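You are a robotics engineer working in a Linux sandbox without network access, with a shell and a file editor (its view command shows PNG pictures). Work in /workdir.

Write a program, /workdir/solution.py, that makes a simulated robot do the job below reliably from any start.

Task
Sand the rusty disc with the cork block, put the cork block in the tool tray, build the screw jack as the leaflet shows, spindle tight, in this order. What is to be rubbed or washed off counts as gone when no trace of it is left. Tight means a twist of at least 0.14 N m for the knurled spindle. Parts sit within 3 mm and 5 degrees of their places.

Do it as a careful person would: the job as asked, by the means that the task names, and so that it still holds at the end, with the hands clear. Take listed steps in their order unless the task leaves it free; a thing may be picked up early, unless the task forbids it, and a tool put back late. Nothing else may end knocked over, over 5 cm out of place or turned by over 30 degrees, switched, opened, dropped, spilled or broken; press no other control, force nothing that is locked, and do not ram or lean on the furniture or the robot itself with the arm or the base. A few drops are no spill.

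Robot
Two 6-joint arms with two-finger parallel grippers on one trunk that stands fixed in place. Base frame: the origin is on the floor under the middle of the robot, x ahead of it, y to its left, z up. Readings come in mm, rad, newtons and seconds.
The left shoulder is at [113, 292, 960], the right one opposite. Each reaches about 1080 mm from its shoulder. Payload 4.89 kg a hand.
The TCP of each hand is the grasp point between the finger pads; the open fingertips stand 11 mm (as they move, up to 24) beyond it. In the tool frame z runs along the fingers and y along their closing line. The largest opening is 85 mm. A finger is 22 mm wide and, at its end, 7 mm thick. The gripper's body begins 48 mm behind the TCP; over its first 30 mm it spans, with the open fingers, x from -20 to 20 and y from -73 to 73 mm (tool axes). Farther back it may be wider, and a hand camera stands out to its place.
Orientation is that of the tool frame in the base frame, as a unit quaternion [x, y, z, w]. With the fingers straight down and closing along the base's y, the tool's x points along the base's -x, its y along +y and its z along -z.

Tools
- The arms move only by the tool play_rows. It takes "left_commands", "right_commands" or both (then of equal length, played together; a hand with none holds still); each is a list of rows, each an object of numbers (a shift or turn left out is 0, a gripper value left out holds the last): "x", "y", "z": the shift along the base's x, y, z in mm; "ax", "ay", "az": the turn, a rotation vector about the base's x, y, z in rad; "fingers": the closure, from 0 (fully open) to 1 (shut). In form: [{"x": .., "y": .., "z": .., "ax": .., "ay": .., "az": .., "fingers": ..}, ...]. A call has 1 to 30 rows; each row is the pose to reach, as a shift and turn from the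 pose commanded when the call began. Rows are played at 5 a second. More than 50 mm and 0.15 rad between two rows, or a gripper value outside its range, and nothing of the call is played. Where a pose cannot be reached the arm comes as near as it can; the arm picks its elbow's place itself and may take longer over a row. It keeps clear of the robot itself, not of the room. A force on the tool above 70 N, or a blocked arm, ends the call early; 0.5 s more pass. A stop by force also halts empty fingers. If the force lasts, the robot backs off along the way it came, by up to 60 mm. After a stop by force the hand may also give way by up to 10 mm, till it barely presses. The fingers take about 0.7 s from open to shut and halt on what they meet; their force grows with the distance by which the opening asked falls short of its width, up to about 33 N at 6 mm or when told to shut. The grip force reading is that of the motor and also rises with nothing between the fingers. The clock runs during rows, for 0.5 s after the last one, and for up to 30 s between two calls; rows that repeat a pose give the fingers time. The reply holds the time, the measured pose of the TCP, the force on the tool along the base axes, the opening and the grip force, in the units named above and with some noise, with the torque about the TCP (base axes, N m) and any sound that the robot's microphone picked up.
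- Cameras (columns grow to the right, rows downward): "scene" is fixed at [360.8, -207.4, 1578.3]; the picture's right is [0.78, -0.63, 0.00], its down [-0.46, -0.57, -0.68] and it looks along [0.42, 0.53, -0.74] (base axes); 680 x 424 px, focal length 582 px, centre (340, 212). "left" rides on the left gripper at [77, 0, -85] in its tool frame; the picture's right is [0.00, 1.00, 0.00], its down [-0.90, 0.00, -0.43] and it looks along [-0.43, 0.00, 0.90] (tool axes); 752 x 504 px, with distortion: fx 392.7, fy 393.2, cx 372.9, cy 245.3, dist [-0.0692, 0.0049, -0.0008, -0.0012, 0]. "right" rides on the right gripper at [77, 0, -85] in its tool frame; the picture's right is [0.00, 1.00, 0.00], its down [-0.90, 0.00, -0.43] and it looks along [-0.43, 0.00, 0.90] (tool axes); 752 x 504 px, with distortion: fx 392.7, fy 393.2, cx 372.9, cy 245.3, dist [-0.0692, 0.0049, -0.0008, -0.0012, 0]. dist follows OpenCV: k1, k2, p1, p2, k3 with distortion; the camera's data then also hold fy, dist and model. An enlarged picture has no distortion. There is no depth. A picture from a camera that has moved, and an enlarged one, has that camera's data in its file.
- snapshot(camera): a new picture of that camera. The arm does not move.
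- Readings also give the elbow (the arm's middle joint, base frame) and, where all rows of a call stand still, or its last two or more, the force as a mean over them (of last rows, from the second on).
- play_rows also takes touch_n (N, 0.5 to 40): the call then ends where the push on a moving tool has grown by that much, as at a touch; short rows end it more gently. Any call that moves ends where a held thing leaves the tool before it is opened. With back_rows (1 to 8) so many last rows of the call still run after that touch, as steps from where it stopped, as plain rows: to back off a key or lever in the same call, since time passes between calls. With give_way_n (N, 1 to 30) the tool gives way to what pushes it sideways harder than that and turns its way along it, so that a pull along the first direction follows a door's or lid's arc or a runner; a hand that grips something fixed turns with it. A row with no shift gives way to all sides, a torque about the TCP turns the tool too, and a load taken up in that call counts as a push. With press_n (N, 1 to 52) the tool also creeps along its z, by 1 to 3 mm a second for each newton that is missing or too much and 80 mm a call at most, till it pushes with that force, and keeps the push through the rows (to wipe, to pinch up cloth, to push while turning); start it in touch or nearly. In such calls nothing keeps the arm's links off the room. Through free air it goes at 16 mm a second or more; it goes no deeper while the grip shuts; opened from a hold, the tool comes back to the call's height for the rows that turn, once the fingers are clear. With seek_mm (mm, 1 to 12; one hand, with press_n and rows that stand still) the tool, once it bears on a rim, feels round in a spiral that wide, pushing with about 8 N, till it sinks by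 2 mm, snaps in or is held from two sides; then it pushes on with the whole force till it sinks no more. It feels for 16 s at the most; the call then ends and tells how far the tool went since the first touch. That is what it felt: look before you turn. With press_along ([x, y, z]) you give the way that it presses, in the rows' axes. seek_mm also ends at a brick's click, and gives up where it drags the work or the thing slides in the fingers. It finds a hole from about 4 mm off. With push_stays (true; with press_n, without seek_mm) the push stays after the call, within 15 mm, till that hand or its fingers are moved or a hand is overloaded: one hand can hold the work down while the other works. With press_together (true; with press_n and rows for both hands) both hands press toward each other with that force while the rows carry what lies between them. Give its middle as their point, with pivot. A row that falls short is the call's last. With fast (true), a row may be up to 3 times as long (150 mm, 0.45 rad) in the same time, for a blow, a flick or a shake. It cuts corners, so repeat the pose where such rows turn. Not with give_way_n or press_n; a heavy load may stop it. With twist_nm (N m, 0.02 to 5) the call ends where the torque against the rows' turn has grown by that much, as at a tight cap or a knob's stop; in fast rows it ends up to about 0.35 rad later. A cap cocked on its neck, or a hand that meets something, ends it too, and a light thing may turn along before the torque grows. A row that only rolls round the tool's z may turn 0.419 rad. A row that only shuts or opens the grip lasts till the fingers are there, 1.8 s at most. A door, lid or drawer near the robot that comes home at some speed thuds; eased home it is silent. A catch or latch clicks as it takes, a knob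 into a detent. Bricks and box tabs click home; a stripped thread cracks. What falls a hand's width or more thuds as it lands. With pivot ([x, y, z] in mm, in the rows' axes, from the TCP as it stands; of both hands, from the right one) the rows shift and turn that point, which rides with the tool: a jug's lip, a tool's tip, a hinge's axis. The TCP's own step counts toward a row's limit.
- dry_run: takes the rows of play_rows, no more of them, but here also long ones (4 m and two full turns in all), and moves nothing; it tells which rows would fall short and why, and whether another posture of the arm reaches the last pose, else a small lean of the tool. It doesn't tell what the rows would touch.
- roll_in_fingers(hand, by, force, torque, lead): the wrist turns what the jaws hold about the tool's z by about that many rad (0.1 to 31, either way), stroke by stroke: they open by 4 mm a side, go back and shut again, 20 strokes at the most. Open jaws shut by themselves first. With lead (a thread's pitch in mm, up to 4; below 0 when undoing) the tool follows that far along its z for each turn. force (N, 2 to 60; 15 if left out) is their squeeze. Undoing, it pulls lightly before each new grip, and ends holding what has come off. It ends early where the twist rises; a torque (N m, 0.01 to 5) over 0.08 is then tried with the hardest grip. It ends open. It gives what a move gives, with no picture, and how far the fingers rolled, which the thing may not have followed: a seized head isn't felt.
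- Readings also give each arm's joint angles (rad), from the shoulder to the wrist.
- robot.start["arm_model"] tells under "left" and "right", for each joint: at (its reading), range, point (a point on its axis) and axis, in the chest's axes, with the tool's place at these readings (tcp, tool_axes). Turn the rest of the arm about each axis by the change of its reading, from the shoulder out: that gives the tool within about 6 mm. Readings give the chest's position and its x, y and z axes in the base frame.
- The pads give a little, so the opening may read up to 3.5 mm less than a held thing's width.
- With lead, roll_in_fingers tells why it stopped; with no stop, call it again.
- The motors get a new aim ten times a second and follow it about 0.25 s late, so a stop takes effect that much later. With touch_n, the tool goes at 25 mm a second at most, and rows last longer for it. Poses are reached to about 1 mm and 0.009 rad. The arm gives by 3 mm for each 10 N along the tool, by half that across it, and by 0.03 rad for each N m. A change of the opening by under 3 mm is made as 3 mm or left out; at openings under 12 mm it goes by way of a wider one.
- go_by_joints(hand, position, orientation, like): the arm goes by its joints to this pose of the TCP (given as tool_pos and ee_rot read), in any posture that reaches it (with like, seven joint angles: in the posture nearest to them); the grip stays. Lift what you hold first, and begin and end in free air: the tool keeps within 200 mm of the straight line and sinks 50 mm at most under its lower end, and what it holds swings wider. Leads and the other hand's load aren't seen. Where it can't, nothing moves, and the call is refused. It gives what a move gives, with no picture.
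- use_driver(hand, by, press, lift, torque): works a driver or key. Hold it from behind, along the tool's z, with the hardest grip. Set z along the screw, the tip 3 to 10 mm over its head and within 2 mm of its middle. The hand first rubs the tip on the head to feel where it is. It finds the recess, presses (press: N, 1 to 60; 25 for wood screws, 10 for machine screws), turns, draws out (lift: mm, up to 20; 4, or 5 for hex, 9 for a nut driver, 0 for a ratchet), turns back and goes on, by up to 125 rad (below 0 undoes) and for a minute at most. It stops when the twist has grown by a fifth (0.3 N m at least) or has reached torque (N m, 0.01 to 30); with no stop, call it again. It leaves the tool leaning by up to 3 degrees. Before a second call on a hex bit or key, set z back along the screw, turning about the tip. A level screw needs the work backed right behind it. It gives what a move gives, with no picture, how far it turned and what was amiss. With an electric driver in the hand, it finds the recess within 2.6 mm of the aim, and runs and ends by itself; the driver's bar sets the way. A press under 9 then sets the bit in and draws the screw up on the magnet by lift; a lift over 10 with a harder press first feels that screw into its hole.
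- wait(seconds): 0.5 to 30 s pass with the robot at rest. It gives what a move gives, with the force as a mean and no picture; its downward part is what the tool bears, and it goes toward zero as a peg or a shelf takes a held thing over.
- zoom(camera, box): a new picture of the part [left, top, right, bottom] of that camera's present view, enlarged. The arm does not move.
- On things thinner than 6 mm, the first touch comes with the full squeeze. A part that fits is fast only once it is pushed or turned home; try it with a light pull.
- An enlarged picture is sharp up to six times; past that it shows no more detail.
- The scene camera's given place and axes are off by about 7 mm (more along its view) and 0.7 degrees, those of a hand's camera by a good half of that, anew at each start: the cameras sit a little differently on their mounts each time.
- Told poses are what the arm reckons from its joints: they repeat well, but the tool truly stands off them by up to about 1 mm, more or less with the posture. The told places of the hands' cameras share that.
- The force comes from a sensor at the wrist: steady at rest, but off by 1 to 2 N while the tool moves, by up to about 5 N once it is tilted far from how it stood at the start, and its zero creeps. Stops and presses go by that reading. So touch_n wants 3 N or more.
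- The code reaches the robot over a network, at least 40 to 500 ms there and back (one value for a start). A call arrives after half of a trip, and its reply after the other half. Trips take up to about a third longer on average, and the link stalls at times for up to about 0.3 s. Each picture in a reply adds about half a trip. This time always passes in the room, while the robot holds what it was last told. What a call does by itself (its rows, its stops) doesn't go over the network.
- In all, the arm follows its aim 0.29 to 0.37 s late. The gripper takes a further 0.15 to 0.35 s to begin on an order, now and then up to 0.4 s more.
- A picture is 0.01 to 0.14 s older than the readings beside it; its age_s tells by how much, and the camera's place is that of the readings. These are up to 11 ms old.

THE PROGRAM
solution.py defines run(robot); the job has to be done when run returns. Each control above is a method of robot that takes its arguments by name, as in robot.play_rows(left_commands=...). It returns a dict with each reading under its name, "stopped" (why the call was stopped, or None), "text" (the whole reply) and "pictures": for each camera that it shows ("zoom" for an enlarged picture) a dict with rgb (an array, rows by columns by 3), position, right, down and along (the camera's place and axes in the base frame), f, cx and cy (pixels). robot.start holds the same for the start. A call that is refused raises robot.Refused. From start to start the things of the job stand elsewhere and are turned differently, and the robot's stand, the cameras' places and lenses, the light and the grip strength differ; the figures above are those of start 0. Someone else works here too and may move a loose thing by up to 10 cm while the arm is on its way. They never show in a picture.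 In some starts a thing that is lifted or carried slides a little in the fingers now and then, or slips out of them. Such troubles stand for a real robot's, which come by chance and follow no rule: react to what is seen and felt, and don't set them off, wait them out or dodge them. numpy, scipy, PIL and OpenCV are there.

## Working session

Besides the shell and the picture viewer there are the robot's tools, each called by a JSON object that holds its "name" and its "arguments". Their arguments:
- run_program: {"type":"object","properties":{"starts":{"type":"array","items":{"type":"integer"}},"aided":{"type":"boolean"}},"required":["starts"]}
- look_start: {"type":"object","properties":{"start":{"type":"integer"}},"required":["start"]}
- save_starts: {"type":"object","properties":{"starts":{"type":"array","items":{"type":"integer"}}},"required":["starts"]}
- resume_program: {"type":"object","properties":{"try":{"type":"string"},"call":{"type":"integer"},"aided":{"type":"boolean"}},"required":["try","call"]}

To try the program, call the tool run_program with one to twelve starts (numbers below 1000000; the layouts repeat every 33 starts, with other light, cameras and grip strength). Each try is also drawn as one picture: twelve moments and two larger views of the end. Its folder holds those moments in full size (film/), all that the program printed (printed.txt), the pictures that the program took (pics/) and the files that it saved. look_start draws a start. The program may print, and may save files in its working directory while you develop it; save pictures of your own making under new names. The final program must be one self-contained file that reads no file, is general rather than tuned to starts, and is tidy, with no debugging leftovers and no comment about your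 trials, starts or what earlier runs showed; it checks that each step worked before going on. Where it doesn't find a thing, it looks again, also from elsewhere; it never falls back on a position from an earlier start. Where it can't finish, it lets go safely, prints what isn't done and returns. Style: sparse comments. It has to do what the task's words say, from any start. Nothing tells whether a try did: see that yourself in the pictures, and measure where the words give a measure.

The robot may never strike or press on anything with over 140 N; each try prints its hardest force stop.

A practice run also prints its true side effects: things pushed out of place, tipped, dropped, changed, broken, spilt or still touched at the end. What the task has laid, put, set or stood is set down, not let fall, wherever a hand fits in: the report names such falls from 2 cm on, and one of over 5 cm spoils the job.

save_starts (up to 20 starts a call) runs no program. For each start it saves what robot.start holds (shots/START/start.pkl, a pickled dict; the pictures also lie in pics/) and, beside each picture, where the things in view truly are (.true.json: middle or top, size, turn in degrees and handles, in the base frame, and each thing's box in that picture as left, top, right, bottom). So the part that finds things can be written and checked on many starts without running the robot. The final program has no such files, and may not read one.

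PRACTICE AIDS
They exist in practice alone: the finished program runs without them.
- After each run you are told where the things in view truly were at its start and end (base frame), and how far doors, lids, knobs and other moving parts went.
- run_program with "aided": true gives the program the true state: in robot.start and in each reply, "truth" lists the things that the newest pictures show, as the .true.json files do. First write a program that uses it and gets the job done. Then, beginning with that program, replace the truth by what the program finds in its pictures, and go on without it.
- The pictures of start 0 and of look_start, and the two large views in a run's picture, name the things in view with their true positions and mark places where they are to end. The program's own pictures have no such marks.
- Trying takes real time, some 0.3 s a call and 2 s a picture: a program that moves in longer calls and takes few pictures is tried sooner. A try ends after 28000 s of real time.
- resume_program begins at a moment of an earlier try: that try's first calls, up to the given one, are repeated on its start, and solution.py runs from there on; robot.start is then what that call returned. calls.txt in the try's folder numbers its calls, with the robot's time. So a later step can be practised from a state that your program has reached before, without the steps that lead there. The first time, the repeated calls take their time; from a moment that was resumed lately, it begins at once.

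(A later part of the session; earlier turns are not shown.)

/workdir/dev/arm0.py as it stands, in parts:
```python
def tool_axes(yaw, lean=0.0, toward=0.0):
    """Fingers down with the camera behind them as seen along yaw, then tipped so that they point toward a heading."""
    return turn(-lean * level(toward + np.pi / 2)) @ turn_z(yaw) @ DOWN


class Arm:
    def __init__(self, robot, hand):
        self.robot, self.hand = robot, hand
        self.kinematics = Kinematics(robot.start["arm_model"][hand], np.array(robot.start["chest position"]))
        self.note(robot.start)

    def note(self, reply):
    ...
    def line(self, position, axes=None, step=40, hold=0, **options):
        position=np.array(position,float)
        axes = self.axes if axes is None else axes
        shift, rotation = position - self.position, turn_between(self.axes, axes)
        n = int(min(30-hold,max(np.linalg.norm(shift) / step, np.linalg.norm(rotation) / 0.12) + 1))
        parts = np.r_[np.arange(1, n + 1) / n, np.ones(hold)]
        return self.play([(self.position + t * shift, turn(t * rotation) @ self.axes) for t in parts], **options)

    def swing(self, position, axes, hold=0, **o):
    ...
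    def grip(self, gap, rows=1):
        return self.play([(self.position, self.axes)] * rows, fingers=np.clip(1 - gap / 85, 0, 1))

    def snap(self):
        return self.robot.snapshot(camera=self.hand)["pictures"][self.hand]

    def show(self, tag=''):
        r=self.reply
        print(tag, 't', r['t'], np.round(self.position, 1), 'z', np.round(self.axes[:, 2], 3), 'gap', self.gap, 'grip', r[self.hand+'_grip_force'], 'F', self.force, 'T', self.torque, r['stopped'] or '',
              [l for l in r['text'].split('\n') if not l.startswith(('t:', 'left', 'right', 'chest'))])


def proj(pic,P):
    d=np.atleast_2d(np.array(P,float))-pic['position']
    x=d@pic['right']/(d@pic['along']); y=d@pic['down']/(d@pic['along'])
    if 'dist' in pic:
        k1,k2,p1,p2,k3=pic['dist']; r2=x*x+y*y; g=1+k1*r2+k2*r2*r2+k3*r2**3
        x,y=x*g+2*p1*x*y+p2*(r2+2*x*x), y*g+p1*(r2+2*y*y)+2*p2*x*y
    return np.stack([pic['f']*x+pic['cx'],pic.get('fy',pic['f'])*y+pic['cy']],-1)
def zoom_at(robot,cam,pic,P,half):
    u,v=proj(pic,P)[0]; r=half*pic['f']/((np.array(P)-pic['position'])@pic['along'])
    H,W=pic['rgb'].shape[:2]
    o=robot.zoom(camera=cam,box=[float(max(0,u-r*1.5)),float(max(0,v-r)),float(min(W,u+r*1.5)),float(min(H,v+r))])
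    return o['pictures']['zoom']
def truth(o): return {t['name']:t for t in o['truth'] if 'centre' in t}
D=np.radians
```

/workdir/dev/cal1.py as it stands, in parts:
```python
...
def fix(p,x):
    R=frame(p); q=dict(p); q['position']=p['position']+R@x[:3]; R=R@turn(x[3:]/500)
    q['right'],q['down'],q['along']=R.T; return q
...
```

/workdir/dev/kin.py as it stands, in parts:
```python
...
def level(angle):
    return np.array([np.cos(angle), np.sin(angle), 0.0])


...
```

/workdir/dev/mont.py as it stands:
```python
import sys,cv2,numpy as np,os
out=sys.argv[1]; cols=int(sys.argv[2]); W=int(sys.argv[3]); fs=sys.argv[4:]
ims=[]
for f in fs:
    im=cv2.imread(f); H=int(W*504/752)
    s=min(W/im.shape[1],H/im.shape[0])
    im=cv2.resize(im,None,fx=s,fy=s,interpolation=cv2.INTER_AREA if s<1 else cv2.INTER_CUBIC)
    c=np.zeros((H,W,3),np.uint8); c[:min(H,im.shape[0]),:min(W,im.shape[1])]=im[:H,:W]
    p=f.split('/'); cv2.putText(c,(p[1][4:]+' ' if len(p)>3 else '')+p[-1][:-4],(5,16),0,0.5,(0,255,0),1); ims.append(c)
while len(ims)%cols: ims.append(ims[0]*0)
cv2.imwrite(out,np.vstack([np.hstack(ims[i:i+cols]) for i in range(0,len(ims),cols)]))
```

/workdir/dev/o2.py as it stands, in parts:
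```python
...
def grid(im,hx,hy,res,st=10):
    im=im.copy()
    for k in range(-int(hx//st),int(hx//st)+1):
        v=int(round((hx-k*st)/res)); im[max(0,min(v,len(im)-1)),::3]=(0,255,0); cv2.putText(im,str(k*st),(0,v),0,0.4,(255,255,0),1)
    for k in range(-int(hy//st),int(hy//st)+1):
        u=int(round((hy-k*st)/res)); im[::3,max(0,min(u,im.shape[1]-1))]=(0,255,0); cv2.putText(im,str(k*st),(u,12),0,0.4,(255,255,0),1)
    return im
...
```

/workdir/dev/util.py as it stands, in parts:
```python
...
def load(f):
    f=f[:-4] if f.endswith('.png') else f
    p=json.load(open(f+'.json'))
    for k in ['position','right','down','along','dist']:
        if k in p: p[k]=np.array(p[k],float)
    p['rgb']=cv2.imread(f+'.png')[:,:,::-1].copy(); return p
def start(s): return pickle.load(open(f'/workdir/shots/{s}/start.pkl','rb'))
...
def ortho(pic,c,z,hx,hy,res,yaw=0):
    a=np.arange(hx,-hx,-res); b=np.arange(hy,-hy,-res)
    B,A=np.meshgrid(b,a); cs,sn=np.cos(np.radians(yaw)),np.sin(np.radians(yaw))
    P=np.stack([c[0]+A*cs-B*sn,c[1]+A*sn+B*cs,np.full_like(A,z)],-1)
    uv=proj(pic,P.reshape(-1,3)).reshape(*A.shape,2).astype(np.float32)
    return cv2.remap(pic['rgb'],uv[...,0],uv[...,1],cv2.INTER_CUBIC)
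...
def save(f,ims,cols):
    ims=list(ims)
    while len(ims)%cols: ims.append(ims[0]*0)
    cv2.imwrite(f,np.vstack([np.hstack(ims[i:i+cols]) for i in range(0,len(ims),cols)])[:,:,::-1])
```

{"name": "run_program", "arguments": {"starts": [2], "aided": true}}

```text
start 2: the program ran to its end; ended at 95 s after 57 calls; force stops 0; side effects: jack block is still touched; picture: runs/007_start2/film.png
truly, at the start (base frame, mm): cork block middle [720.0, 290.0, 756.0], turned -175.0 degrees; rusty disc middle [805.0, 175.0, 763.0], turned 0.0 degrees; tool tray top [687.0, 154.0, 744.0], turned 4.0 degrees; thrust ring middle [754.0, 485.0, 773.0], turned -97.0 degrees; jack saddle middle [800.0, 393.0, 754.0], turned -83.0 degrees; knurled spindle middle [672.0, 375.0, 760.0], turned 35.0 degrees; vice screw bar middle [430.0, 585.0, 846.0], turned to 0.0 degrees (shut 0.0, open 200.0); vice jaw middle [430.0, 660.0, 870.0], slid to 0.0 (shut 0.0, open 80.0); tool tray middle [687.0, 154.0, 747.0], turned 4.0 degrees
truly, at the end (base frame, mm): cork block middle [865.0, 175.0, 858.0], turned -180.0 degrees; rusty disc middle [806.0, 175.0, 764.0], turned -1.0 degrees; tool tray top [687.0, 154.0, 744.0], turned 4.0 degrees; thrust ring middle [754.0, 485.0, 773.0], turned -97.0 degrees; jack saddle middle [800.0, 393.0, 754.0], turned -83.0 degrees; knurled spindle middle [672.0, 375.0, 760.0], turned 35.0 degrees; jack leaflet middle [999.0, 348.0, 873.0], turned -90.0 degrees; tool tray middle [687.0, 154.0, 747.0], turned 4.0 degrees; top tool cabinet drawer middle [769.0, -400.0, 872.0], slid to 0.0 (shut 0.0, open 375.0)
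truly, parts that move: vice screw bar turns from 0 (shut) to 200 (open) degrees: 0 at the start, 0 to 0 on the way, 0 at the end; vice jaw slides from 0 (shut) to 80 (open) mm: 0 at the start, 0 to 0 on the way, 0 at the end; top tool cabinet drawer slides from 0 (shut) to 375 (open) mm: 0 at the start, 0 to 0 on the way, 0 at the end
): the force on the tool changed by as much as was asked; the commanded pose now lies on the row's line, as far along as the tool got"]
rub t 28.6 [805.1 173.2 798.6] z [ 0.004 -0.002 -1.   ] gap 47.9 grip 33.0 F [-5.1 -0.5 12.6] T [ 0.13 -0.11  0.05]  []
touch t 37.4 [805.2 175.  798.7] z [ 0.002  0.    -1.   ] gap 47.9 grip 33.3 F [-0.2 -0.5  0.7] T [ 0.07 -0.03  0.  ] stopped in row 6 (left hand): the force on the tool changed by as much as was asked; the commanded pose now lies on the row's line, as far along as the tool got ["stopped in row 6 (left hand): the force on the tool changed by as much as was asked; the commanded pose now lies on the row's line, as far along as the tool got"]
rub t 44.1 [805.2 174.  798.4] z [-0.002  0.002 -1.   ] gap 47.9 grip 32.9 F [-5.1 -0.5 12. ] T [ 0.   -0.11 -0.01]  []
touch t 52.7 [805.1 175.2 798.4] z [ 0.  0. -1.] gap 47.9 grip 32.4 F [-0.2 -0.1  0.7] T [ 0.02 -0.06 -0.01] stopped in row 6 (left hand): the force on the tool changed by as much as was asked; the commanded pose now lies on the row's line, as far along as the tool got ["stopped in row 6 (left hand): the force on the tool changed by as much as was asked; the commanded pose now lies on the row's line, as far along as the tool got"]
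rub t 59.5 [804.5 174.2 798.3] z [ 0.004  0.    -1.   ] gap 47.9 grip 32.8 F [-5.3  0.1 12.5] T [ 0.14 -0.07  0.09]  []
touch t 68.1 [805.5 174.6 798.2] z [ 0.    -0.002 -1.   ] gap 47.9 grip 32.6 F [ 0.4 -0.6  1.1] T [0.09 0.01 0.  ] stopped in row 6 (left hand): the force on the tool changed by as much as was asked; the commanded pose now lies on the row's line, as far along as the tool got ["stopped in row 6 (left hand): the force on the tool changed by as much as was asked; the commanded pose now lies on the row's line, as far along as the tool got"]
rub t 74.9 [804.6 174.6 798.1] z [ 0.006  0.002 -1.   ] gap 47.9 grip 32.9 F [-4.9 -1.8 14.5] T [-0.13  0.15 -0.04]  []
touch t 83.6 [804.8 175.3 798.2] z [ 0.006  0.002 -1.   ] gap 47.9 grip 32.5 F [-0.5  0.3  0.4] T [ 0.02 -0.06  0.01] stopped in row 6 (left hand): the force on the tool changed by as much as was asked; the commanded pose now lies on the row's line, as far along as the tool got ["stopped in row 6 (left hand): the force on the tool changed by as much as was asked; the commanded pose now lies on the row's line, as far along as the tool got"]
rub t 90.4 [805.1 173.6 798.1] z [-0.002 -0.002 -1.   ] gap 47.9 grip 32.5 F [-5.  -1.3 12.7] T [ 0.23 -0.03  0.04]  []
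```

```bash
cd /workdir; sed -i "s/r\['stopped'\] or '',$/(r['stopped'] or '')[:70],/; s/('t:', 'left', 'right', 'chest')/('t:', 'left_', 'right_', 'left joints', 'right joints', 'chest','stopped in')/" dev/arm0.py; head -5 runs/007_start2/printed.txt | cut -c1-170; P=runs/007_start2/pics; ls $P | grep png | tr '\n' ' '; python3 dev/mont.py dev/m.png 4 450 $(ls $P/*left.png | sed -n '2,4p') $P/*zoom.png
```

```text
 t 7.8 [719.8 289.5 856.3] z [ 0.    -0.002 -1.   ] gap 66.5 grip 0.1 F [-0.4 -0.1  0.1] T [ 0.02 -0.04 -0.01]  []
 t 12.0 [719.9 290.7 771.7] z [ 0.    -0.002 -1.   ] gap 66.5 grip 0.1 F [0.4 0.1 0.2] T [0.   0.07 0.01]  []
grip t 14.2 [719.9 290.8 771.8] z [ 0.    -0.002 -1.   ] gap 47.9 grip 32.6 F [0.  0.1 0.3] T [-0.03  0.01  0.01]  []
lift t 15.4 [720.4 289.3 850.2] z [ 0.    -0.002 -1.   ] gap 47.9 grip 33.1 F [-0.3  0.  -0.7] T [ 0.01 -0.04 -0.01]  []
touch t 21.8 [805.5 173.9 798.7] z [ 0.  0. -1.] gap 47.9 grip 32.6 F [0.3 0.2 1. ] T [-0.05  0.02  0.01] stopped in row 6 (left hand): the force on the tool changed by a
000_left.png 000_right.png 000_scene.png 009_left.png 018_left.png 020_left.png 021_zoom.png 030_left.png 032_left.png 033_zoom.png 042_left.png 044_left.png 045_zoom.png 054_left.png 056_left.png 057_zoom.png 066_left.png 068_left.png 069_zoom.png 
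```

View /workdir/dev/m.png

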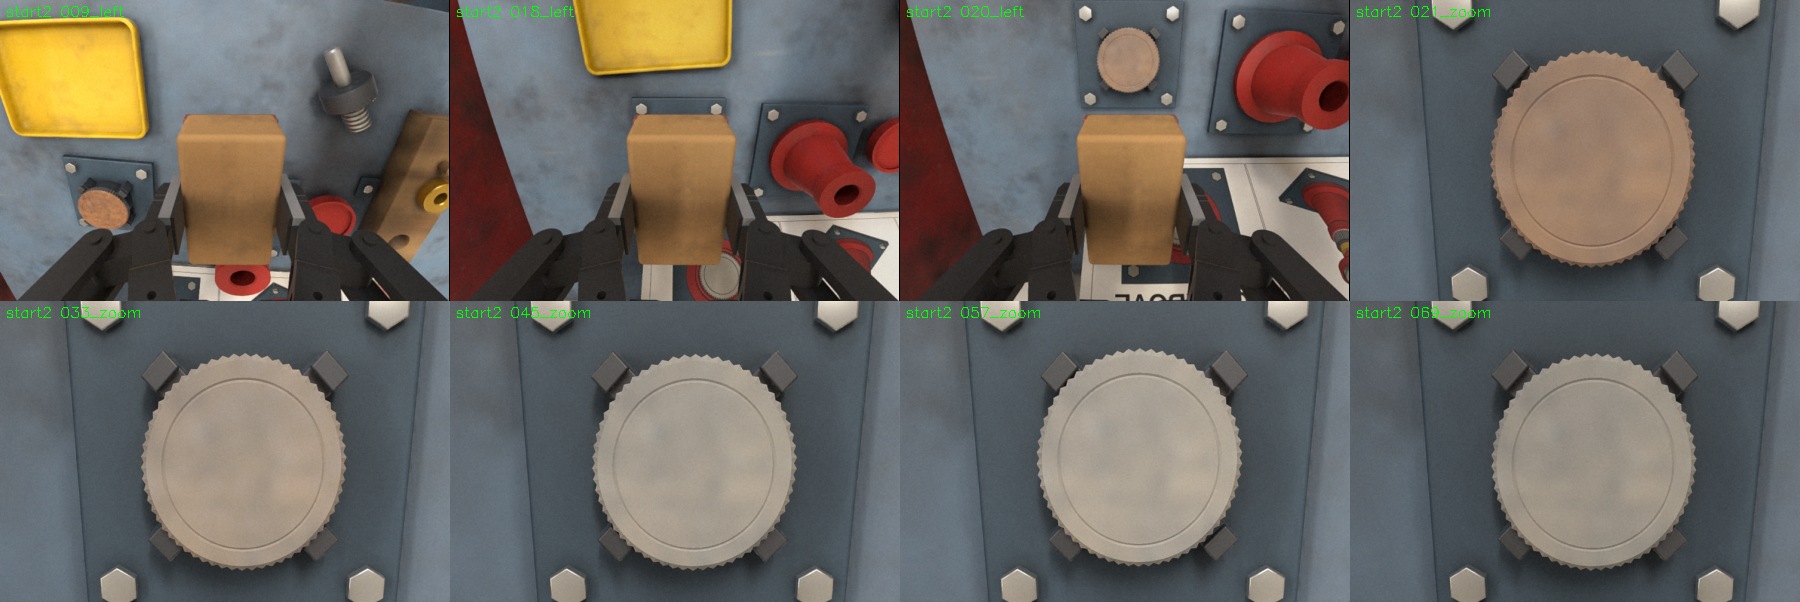

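```bash
cd /workdir; cat > dev/o4.py <<'E'
from util import *
from cal1 import fix
import glob
x=np.array([-1.74,0.29,-3.92,0.42,-6.26,-1.89])
ims=[];ims2=[]
for f in sorted(glob.glob(sys.argv[1]+'/pics/*zoom.png')):
    p=fix(load(f),x); o=ortho(p,[805.5,175],767,30,30,0.2).astype(np.float32)
    yy,xx=np.mgrid[:300,:300]; m=np.hypot(yy-150,xx-150)<115
    b=cv2.GaussianBlur(o,(0,0),4); c=np.log(b[...,0]/b[...,2])
    print(f[-12:],o[m].mean(0).round(1),np.percentile(c[m],[1,10,50,90,99]).round(3))
    ims.append(np.repeat(np.clip((c-np.median(c[m]))*1500+128,0,255)[...,None],3,2).astype(np.uint8))
    ims2.append(np.clip((b-b[m].mean(0))*8+128,0,255).astype(np.uint8))
save('dev/m.png',ims+ims2,len(ims))
E
python3 dev/o4.py runs/007_start2
```

```text
021_zoom.png [156.3 127.4 105.3] [0.334 0.355 0.392 0.434 0.459]
033_zoom.png [167.  151.  134.4] [0.169 0.188 0.216 0.245 0.263]
045_zoom.png [165.5 156.4 143.3] [0.106 0.122 0.142 0.166 0.186]
057_zoom.png [171.5 162.  148.4] [0.111 0.123 0.143 0.165 0.185]
069_zoom.png [153.8 145.3 133.1] [0.109 0.123 0.143 0.167 0.186]
```

View /workdir/dev/m.png

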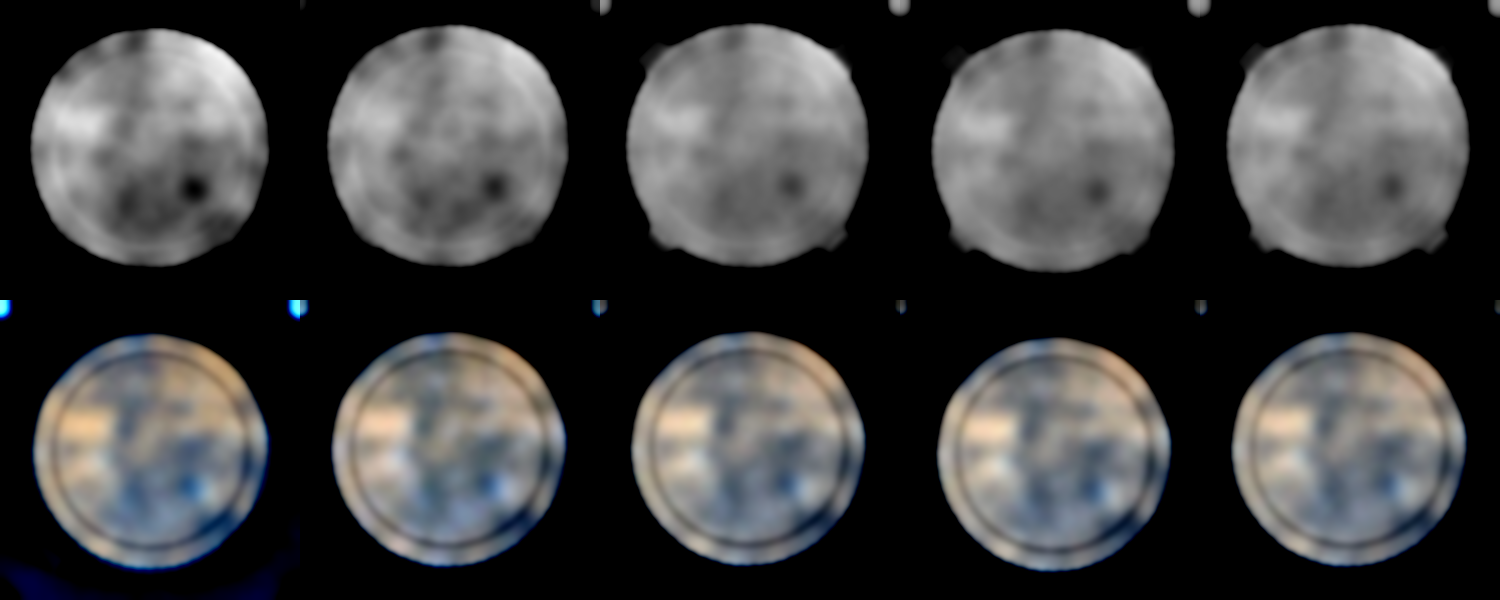

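```bash
cd /workdir; cat > dev/e3.py <<'E'
def run(robot):
    A=Arm(robot,'left'); O=Arm(robot,'right')
    O.swing(O.kinematics.base+[400,-60*O.kinematics.side,170],tool_axes(0))
    y=D(35); c=np.array([672,375,760])+2*level(y)
    R=tool_axes(y+np.pi,D(45),y); z=R[:,2]
    A.swing([660,375,950],tool_axes(y+np.pi)); A.grip(60)
    A.swing(c-z*100,R); A.line(c-z*30,R); A.line(c-z*10,R,step=5,touch_n=6); A.show('at')
    A.snap(); A.grip(0); A.show('grip')
    A.line(A.position+[0,0,120],R); A.show('lift'); A.snap()
    R=tool_axes(0,D(45),0); z=R[:,2]
    A.swing([700,330,920],R); 
    H=np.array([820,310,815.])
    A.line(H+[0,0,32+15]-z*10,R,hold=1); pic=A.snap(); zoom_at(robot,'left',pic,H+[0,0,30],45); A.show('above')
    A.line(H+[0,0,32+3]-z*10,R,hold=1); A.show('above')
    A.line(H+[0,0,32-22]-z*10,R,step=1.5,touch_n=5); A.show('touch')
    pic=A.snap(); zoom_at(robot,'left',pic,H+[0,0,30],45)
    A.grip(55,3); A.show('open'); robot.wait(seconds=1); zoom_at(robot,'left',pic,H+[0,0,30],45)
    A.line(A.position-z*60,R); A.line(H+[0,0,130],tool_axes(0),hold=1)
    pic=A.snap(); zoom_at(robot,'left',pic,H+[0,0,30],45)
    print(truth(robot.snapshot(camera='left')).get('knurled spindle'))
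E
cat dev/kin.py dev/arm0.py dev/e3.py > solution.py
```

```text
(no output)
```

{"name": "run_program", "arguments": {"starts": [2], "aided": true}}

```text
start 2: the program ran to its end; ended at 41 s after 26 calls; force stops 0; side effects: none; picture: runs/008_start2/film.png
truly, at the start (base frame, mm): cork block middle [720.0, 290.0, 756.0], turned -175.0 degrees; rusty disc middle [805.0, 175.0, 763.0], turned 0.0 degrees; tool tray top [687.0, 154.0, 744.0], turned 4.0 degrees; thrust ring middle [754.0, 485.0, 773.0], turned -97.0 degrees; jack saddle middle [800.0, 393.0, 754.0], turned -83.0 degrees; knurled spindle middle [672.0, 375.0, 760.0], turned 35.0 degrees; vice screw bar middle [430.0, 585.0, 846.0], turned to 0.0 degrees (shut 0.0, open 200.0); vice jaw middle [430.0, 660.0, 870.0], slid to 0.0 (shut 0.0, open 80.0); tool tray middle [687.0, 154.0, 747.0], turned 4.0 degrees
truly, at the end (base frame, mm): cork block middle [720.0, 290.0, 756.0], turned -175.0 degrees; rusty disc middle [805.0, 175.0, 763.0], turned 0.0 degrees; tool tray top [687.0, 154.0, 744.0], turned 4.0 degrees; thrust ring middle [754.0, 485.0, 773.0], turned -97.0 degrees; jack saddle middle [800.0, 393.0, 754.0], turned -83.0 degrees; knurled spindle middle [820.0, 310.0, 842.0], turned 180.0 degrees; jack leaflet middle [999.0, 348.0, 873.0], turned -90.0 degrees; tool tray middle [687.0, 154.0, 747.0], turned 4.0 degrees; top tool cabinet drawer middle [769.0, -400.0, 872.0], slid to 0.0 (shut 0.0, open 375.0)
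truly, parts that move: vice screw bar turns from 0 (shut) to 200 (open) degrees: 0 at the start, 0 to 0 on the way, 0 at the end; vice jaw slides from 0 (shut) to 80 (open) mm: 0 at the start, 0 to 0 on the way, 0 at the end; top tool cabinet drawer slides from 0 (shut) to 375 (open) mm: 0 at the start, 0 to 0 on the way, 0 at the end
at t 15.1 [668.  372.8 766.8] z [ 0.578  0.409 -0.706] gap 60.4 grip 0.1 F [-0.7  0.4  0.4] T [-0.08  0.   -0.04]  []
grip t 17.4 [667.8 372.6 766.8] z [ 0.578  0.409 -0.706] gap 39.5 grip 33.3 F [-0.9 -0.2  0.6] T [-0.01 -0.01 -0.02]  []
lift t 18.9 [667.7 372.4 886. ] z [ 0.579  0.402 -0.709] gap 39.5 grip 33.0 F [-0.5  0.1 -1.7] T [-0.06  0.03 -0.05]  []
above t 28.0 [813.3 310.1 869.4] z [ 0.709  0.005 -0.705] gap 39.5 grip 33.4 F [-0.4 -0.8 -2.4] T [ 0.06 -0.01  0.1 ]  []
above t 29.6 [812.5 310.4 857.2] z [ 0.709  0.005 -0.705] gap 39.5 grip 32.8 F [-0.5 -0.8 -2.4] T [ 0.08 -0.03  0.12]  []
touch t 32.3 [813.1 310.  847.5] z [ 0.703  0.    -0.711] gap 39.5 grip 33.2 F [ 0.1 -1.  -0.5] T [0.05 0.   0.11] stopped in row 10 (left hand): the force on the tool changed by as muc []
open t 34.5 [813.1 310.  847.5] z [ 0.703  0.    -0.711] gap 54.7 grip 0.0 F [ 0.  -0.2  0.1] T [0.01 0.06 0.06]  []
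{'name': 'knurled spindle', 'centre': [820.0, 310.0, 842.0], 'size': [40.0, 40.0, 68.0], 'yaw': 180.0, 'tilt': 0, 'foot_top_z': [808.0, 876.0]}
```

```bash
cd /workdir; P=runs/008_start2/pics; python3 dev/mont.py dev/m.png 3 560 $(ls $P/*.png | sed -n '4,12p')
```

```text
(no output)
```

View /workdir/dev/m.png

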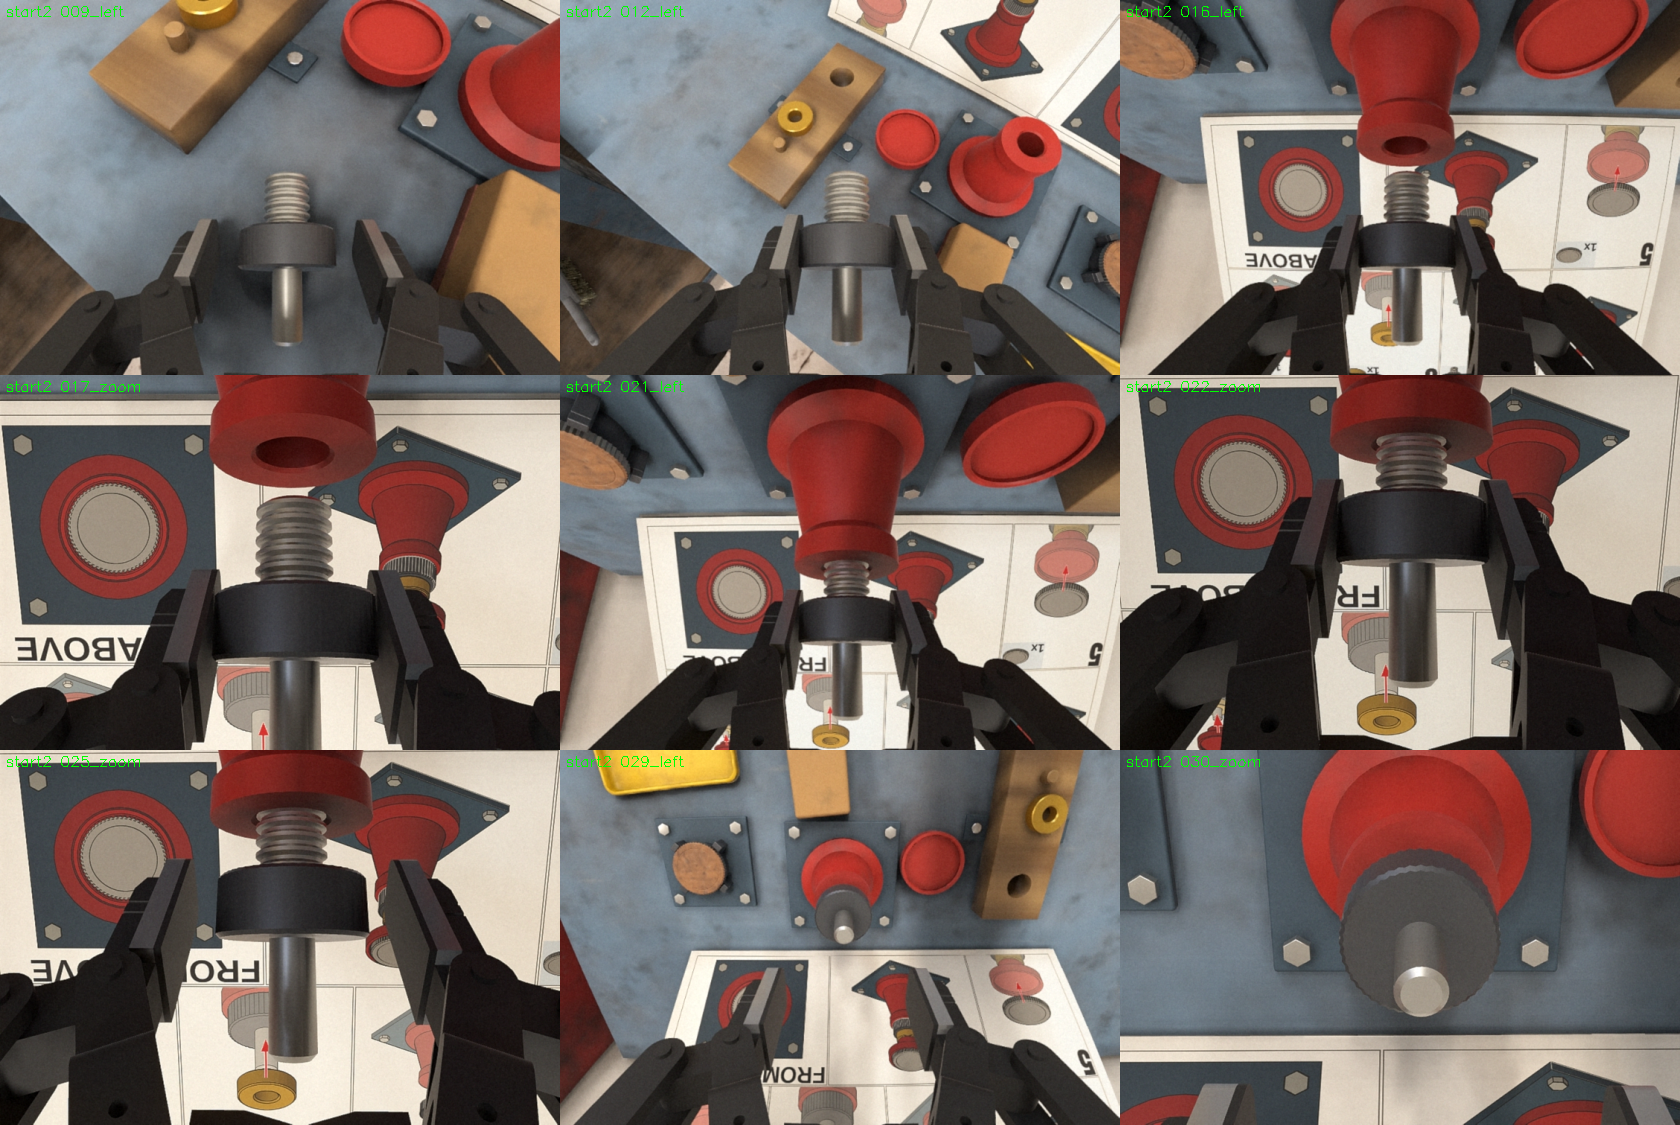

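```bash
cd /workdir; cat > dev/e4.py <<'E'
def run(robot):
    A=Arm(robot,'left'); H=np.array([820,310,815.]); R=tool_axes(0)
    def tr(n):
        t=truth(robot.snapshot(camera='left')).get(n); print(n,t and (t['centre'],t['yaw'],t['tilt'],t['foot_top_z']))
    A.grip(56); A.line(H+[0,0,42],R,step=15,hold=1); A.show('at')
    for k in range(3):
        A.note(robot.roll_in_fingers(hand='left',by=12 if k==0 else 31,lead=4,torque=0.25)); A.show('roll'); print(A.q); tr('knurled spindle')
    A.line(H+[0,0,120]); 
E
sed -i 's/self.kinematics = Kinematics(robot.start\["arm_model"\]\[hand\], np.array(robot.start\["chest position"\]))/self.kinematics = Kinematics(robot.start.get("arm_model",MODEL)[hand], np.array(robot.start["chest position"]))/' dev/arm0.py
python3 -c "
import pickle; print('MODEL=',pickle.load(open('shots/0/start.pkl','rb'))['arm_model'])" >> dev/arm0.py
cat dev/kin.py dev/arm0.py dev/e4.py > solution.py; tail -5 runs/008_start2/calls.txt
```

```text
22 37.6 s play_rows
23 40.0 s play_rows
24 40.1 s snapshot
25 40.4 s zoom
26 40.6 s snapshot
```

{"name": "resume_program", "arguments": {"try": "008_start2", "call": 23, "aided": true}}

```text
start 2: the program ran to its end; ended at 184 s after 9 calls; force stops 0; side effects: none; picture: runs/009_start2/film.png
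truly, at the start (base frame, mm): cork block middle [720.0, 290.0, 756.0], turned -175.0 degrees; rusty disc middle [805.0, 175.0, 763.0], turned 0.0 degrees; tool tray top [687.0, 154.0, 744.0], turned 4.0 degrees; thrust ring middle [754.0, 485.0, 773.0], turned -97.0 degrees; jack saddle middle [800.0, 393.0, 754.0], turned -83.0 degrees; knurled spindle middle [672.0, 375.0, 760.0], turned 35.0 degrees; vice screw bar middle [430.0, 585.0, 846.0], turned to 0.0 degrees (shut 0.0, open 200.0); vice jaw middle [430.0, 660.0, 870.0], slid to 0.0 (shut 0.0, open 80.0); tool tray middle [687.0, 154.0, 747.0], turned 4.0 degrees
truly, at the end (base frame, mm): cork block middle [720.0, 290.0, 756.0], turned -175.0 degrees; rusty disc middle [805.0, 175.0, 763.0], turned 0.0 degrees; tool tray top [687.0, 154.0, 744.0], turned 4.0 degrees; thrust ring middle [754.0, 485.0, 773.0], turned -97.0 degrees; jack saddle middle [800.0, 393.0, 754.0], turned -83.0 degrees; knurled spindle middle [820.0, 310.0, 826.0], turned -179.0 degrees; jack leaflet middle [999.0, 348.0, 873.0], turned -90.0 degrees; tool tray middle [687.0, 154.0, 747.0], turned 4.0 degrees; top tool cabinet drawer middle [769.0, -400.0, 872.0], slid to 0.0 (shut 0.0, open 375.0)
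truly, parts that move: vice screw bar turns from 0 (shut) to 200 (open) degrees: 0 at the start, 0 to 0 on the way, 0 at the end; vice jaw slides from 0 (shut) to 80 (open) mm: 0 at the start, 0 to 0 on the way, 0 at the end; top tool cabinet drawer slides from 0 (shut) to 375 (open) mm: 0 at the start, 0 to 0 on the way, 0 at the end
at t 43.1 [820.3 309.9 857. ] z [ 0.    -0.004 -1.   ] gap 54.7 grip 0.1 F [0.1 0.  0.5] T [0.   0.01 0.  ]  []
roll t 87.6 [820.  310.3 849.3] z [ 0.008  0.007 -1.   ] gap 60.0 grip 0.1 F [-0.2 -0.4  0.5] T [ 0.05 -0.03  0.  ]  ['fingers rolled: 12.008', 'strokes: 5']
[-0.03   0.785  1.232  2.028  1.576 -2.604]
knurled spindle ([820.0, 310.0, 835.0], -148.0, 0, [801.0, 869.0])
roll t 168.9 [820.3 309.9 841.8] z [ 0.008  0.012 -1.   ] gap 60.0 grip 0.1 F [-0.6 -0.4 -0.1] T [ 0.06 -0.08  0.  ] the twist at the wrist rose to the torque asked for ['fingers rolled: 12.933', 'strokes: 8', 'stopped: the twist at the wrist rose to the torque asked for']
[-0.028  0.796  1.234  2.039  1.583 -0.091]
knurled spindle ([820.0, 310.0, 826.0], -177.0, 0, [792.0, 860.0])
roll t 182.6 [819.9 310.1 842.1] z [ 0.003  0.008 -1.   ] gap 59.7 grip 0.1 F [-0.1  0.2 -0.1] T [-0.04 -0.02 -0.01] the twist at the wrist rose to the torque asked for ['fingers rolled: 0.0', 'strokes: 2', 'stopped: the twist at the wrist rose to the torque asked for']
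[-0.03   0.796  1.232  2.033  1.58  -0.241]
knurled spindle ([820.0, 310.0, 826.0], -179.0, 0, [792.0, 860.0])
```

```bash
cd /workdir; cat > dev/e5.py <<'E'
def run(robot):
    A=Arm(robot,'left'); H=np.array([820,310,815.]); R=tool_axes(0)
    def tr(n):
        o=robot.snapshot(camera='left'); t=truth(o).get(n); print(n,t and (t['centre'],t['yaw'],t['tilt'],t['foot_top_z'])); return o['pictures']['left']
    def move(name,p,z,gap,R,ztop,zend,off=[0,0,0]):
        A.swing([*p,900],R); A.grip(gap); A.line([*p,z+15],R); A.line([*p,z],R,step=3,touch_n=5); A.show('at'); A.grip(0); A.show('grip')
        A.line([*p,930],R); A.line([820,310,930],R); A.line(np.array([820,310,ztop])+off,R,hold=1); pic=tr(name); zoom_at(robot,'left',pic,A.position-[0,0,15],40)
        A.line(np.array([820,310,zend])+off,R,step=1.5,touch_n=5); A.show('touch'); tr(name)
        A.grip(gap,3); A.line([820,310,940],R); tr(name)
    move('thrust ring',[754,485],792,48,R,892,845)
    move('jack saddle',[800,393],774,72,tool_axes(np.pi/2),905,865)
    move('rusty disc',[805,175],784,64,R,900,880)
    A.line([780,310,930],tool_axes(0,0.6,0),hold=1); pic=A.snap(); zoom_at(robot,'left',pic,[820,310,845],45)
    A.line([700,310,1000],R)
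    A.swing([560,150,1000],tool_axes(np.pi/2))
    O=Arm(robot,'right')
    for g in [85,58,40,0]:
        A.grip(g,3); A.show(); pic=robot.snapshot(camera='scene')['pictures']['scene']
        if g==85: O.swing([480,-150,1060],tool_axes(np.pi/2,D(55),np.pi/2),hold=1)
        O.snap()
    A.swing([560,150,1000],tool_axes(0),hold=1); O.snap()
    A.swing([560,150,1000],tool_axes(0,0,0),hold=1);A.grip(85,3); O.snap()
E
cat dev/kin.py dev/arm0.py dev/e5.py > solution.py; tail -3 runs/009_start2/calls.txt
```

```text
30 182.6 s roll_in_fingers
31 182.8 s snapshot
32 184.2 s play_rows
```

{"name": "resume_program", "arguments": {"try": "009_start2", "call": 32, "aided": true}}

```text
start 2: the program ran to its end; ended at 281 s after 68 calls; force stops 0; side effects: none; picture: runs/010_start2/film.png
truly, at the start (base frame, mm): cork block middle [720.0, 290.0, 756.0], turned -175.0 degrees; rusty disc middle [805.0, 175.0, 763.0], turned 0.0 degrees; tool tray top [687.0, 154.0, 744.0], turned 4.0 degrees; thrust ring middle [754.0, 485.0, 773.0], turned -97.0 degrees; jack saddle middle [800.0, 393.0, 754.0], turned -83.0 degrees; knurled spindle middle [672.0, 375.0, 760.0], turned 35.0 degrees; vice screw bar middle [430.0, 585.0, 846.0], turned to 0.0 degrees (shut 0.0, open 200.0); vice jaw middle [430.0, 660.0, 870.0], slid to 0.0 (shut 0.0, open 80.0); tool tray middle [687.0, 154.0, 747.0], turned 4.0 degrees
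truly, at the end (base frame, mm): cork block middle [720.0, 290.0, 756.0], turned -175.0 degrees; rusty disc middle [820.0, 310.0, 871.0], turned 0.0 degrees; tool tray top [687.0, 154.0, 744.0], turned 4.0 degrees; thrust ring middle [820.0, 310.0, 838.0], turned -95.0 degrees; jack saddle middle [820.0, 310.0, 857.0], turned -82.0 degrees; knurled spindle middle [820.0, 310.0, 826.0], turned -179.0 degrees; tool tray middle [687.0, 154.0, 747.0], turned 4.0 degrees; top tool cabinet drawer middle [769.0, -400.0, 872.0], slid to 0.0 (shut 0.0, open 375.0)
truly, parts that move: vice screw bar turns from 0 (shut) to 200 (open) degrees: 0 at the start, 0 to 0 on the way, 0 at the end; vice jaw slides from 0 (shut) to 80 (open) mm: 0 at the start, 0 to 0 on the way, 0 at the end; top tool cabinet drawer slides from 0 (shut) to 375 (open) mm: 0 at the start, 0 to 0 on the way, 0 at the end
at t 192.4 [754.1 485.  792.8] z [ 0.004  0.    -1.   ] gap 47.5 grip 0.0 F [-0.5  0.2  0.2] T [-0.02 -0.07  0.  ]  []
grip t 194.6 [754.1 485.  792.9] z [ 0.004  0.    -1.   ] gap 31.5 grip 33.3 F [-0.3 -0.6  0.5] T [ 0.07 -0.03  0.02]  []
thrust ring ([820.0, 308.0, 872.0], -98.0, 1, [866.0, 878.0])
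touch t 204.0 [820.  309.  883.7] z [ 0.004 -0.006 -1.   ] gap 31.5 grip 33.2 F [-0.3  0.4  0. ] T [0.03 0.   0.  ] stopped in row 9 (left hand): the force on the tool changed by as much []
thrust ring ([820.0, 309.0, 864.0], -98.0, 0, [859.0, 870.0])
thrust ring ([820.0, 309.0, 860.0], -99.0, 15, [851.0, 870.0])
at t 215.6 [800.1 392.6 779.9] z [ 0.004 -0.001 -1.   ] gap 73.0 grip 0.1 F [-0.2 -0.1  0.4] T [ 0.02 -0.03  0.  ] stopped in row 5 (left hand): the force on the tool changed by as much []
grip t 217.7 [800.  392.8 780.4] z [ 0.003  0.    -1.   ] gap 57.8 grip 33.1 F [0.  0.  0.3] T [ 0.01  0.01 -0.01]  []
jack saddle ([820.0, 310.0, 878.0], -83.0, 1, [864.0, 893.0])
touch t 227.3 [820.2 310.1 883.8] z [-0.006 -0.006 -1.   ] gap 57.8 grip 32.4 F [ 0.1 -0.6 -1.4] T [0.02 0.02 0.01] stopped in row 17 (left hand): the force on the tool changed by as muc []
jack saddle ([820.0, 310.0, 857.0], -83.0, 1, [843.0, 871.0])
jack saddle ([820.0, 310.0, 857.0], -82.0, 0, [843.0, 871.0])
at t 239.7 [805.5 175.3 784.3] z [-0.002  0.006 -1.   ] gap 63.8 grip 0.0 F [ 0.  -0.4  0.1] T [ 0.07 -0.01  0.  ]  []
grip t 241.9 [805.5 175.3 784.5] z [-0.002  0.004 -1.   ] gap 50.2 grip 32.8 F [ 0.1 -0.4  0.3] T [0.06 0.02 0.  ]  []
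rusty disc ([819.0, 310.0, 878.0], 0.0, 1, [875.0, 882.0])
touch t 249.2 [820.1 309.8 892. ] z [-0.006  0.    -1.   ] gap 50.2 grip 32.6 F [ 0.1 -0.1  1.6] T [ 0.03  0.   -0.02] stopped in row 9 (left hand): the force on the tool changed by as much []
rusty disc ([820.0, 310.0, 871.0], 0.0, 0, [867.0, 875.0])
rusty disc ([820.0, 310.0, 871.0], 0.0, 0, [867.0, 874.0])
 t 262.1 [560.3 150.5 999.6] z [ 0.001  0.001 -1.   ] gap 85.1 grip 0.1 F [-0.3  0.  -0.2] T [ 0.01 -0.03 -0.01]  []
 t 268.3 [560.2 150.5 999.5] z [ 0.001  0.001 -1.   ] gap 58.5 grip 0.1 F [-0.1  0.3  0.2] T [-0.04  0.   -0.01]  []
 t 270.6 [560.2 150.5 999.5] z [ 0.001  0.001 -1.   ] gap 40.3 grip 0.0 F [0.1 0.6 0.1] T [-0.09  0.03  0.  ]  []
 t 273.0 [560.2 150.5 999.5] z [ 0.001  0.001 -1.   ] gap 0.0 grip 23.7 F [ 0.2  0.3 -0.1] T [-0.05  0.04 -0.01]  []
```

```bash
cd /workdir; P=runs/010_start2/pics; python3 dev/mont.py dev/m.png 4 470 $P/*zoom.png $(ls $P/*right.png | tail -6) $(ls $P/*scene.png | tail -1); ls $P/*right.png | tail -6
```

```text
runs/010_start2/pics/104_right.png
runs/010_start2/pics/107_right.png
runs/010_start2/pics/110_right.png
runs/010_start2/pics/113_right.png
runs/010_start2/pics/115_right.png
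runs/010_start2/pics/118_right.png
```

View /workdir/dev/m.png

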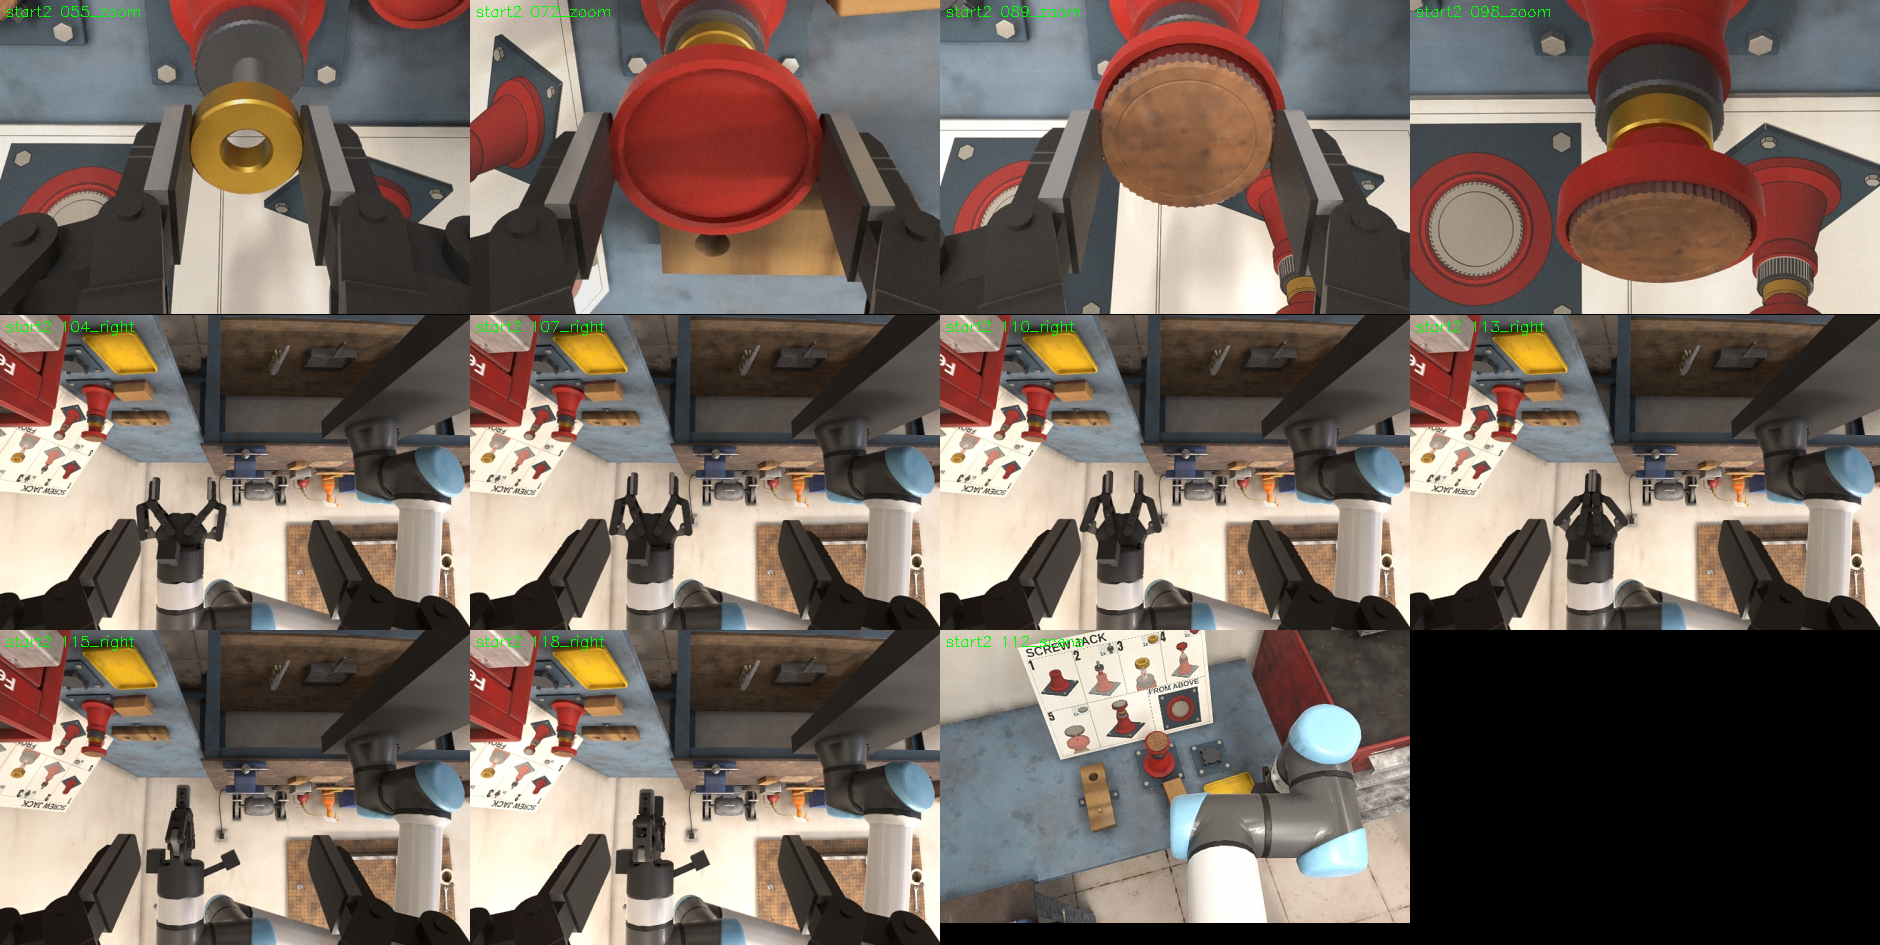

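```bash
cd /workdir; cat > dev/o5.py <<'E'
from util import *
from o2 import grid
ims=[]
for n in [104,107,110,113,115]:
    p=load(f'runs/010_start2/pics/{n}_right')
    a=np.arange(120,-120,-0.4); b=np.arange(110,-110,-0.4)
    B,A=np.meshgrid(b,a)
    P=np.stack([560.2-B,150.5+0*B,999.5+80+A],-1)
    uv=proj(p,P.reshape(-1,3)).reshape(*A.shape,2).astype(np.float32)
    im=cv2.remap(p['rgb'],uv[...,0],uv[...,1],cv2.INTER_CUBIC); im=(255*(im/255)**0.6).astype(np.uint8)
    ims.append(grid(im,120,110,0.4,20))
print(p['position'])
save('dev/m.png',ims,3)
E
python3 dev/o5.py
```

```text
[ 480.6 -265.4 1046.2]
```

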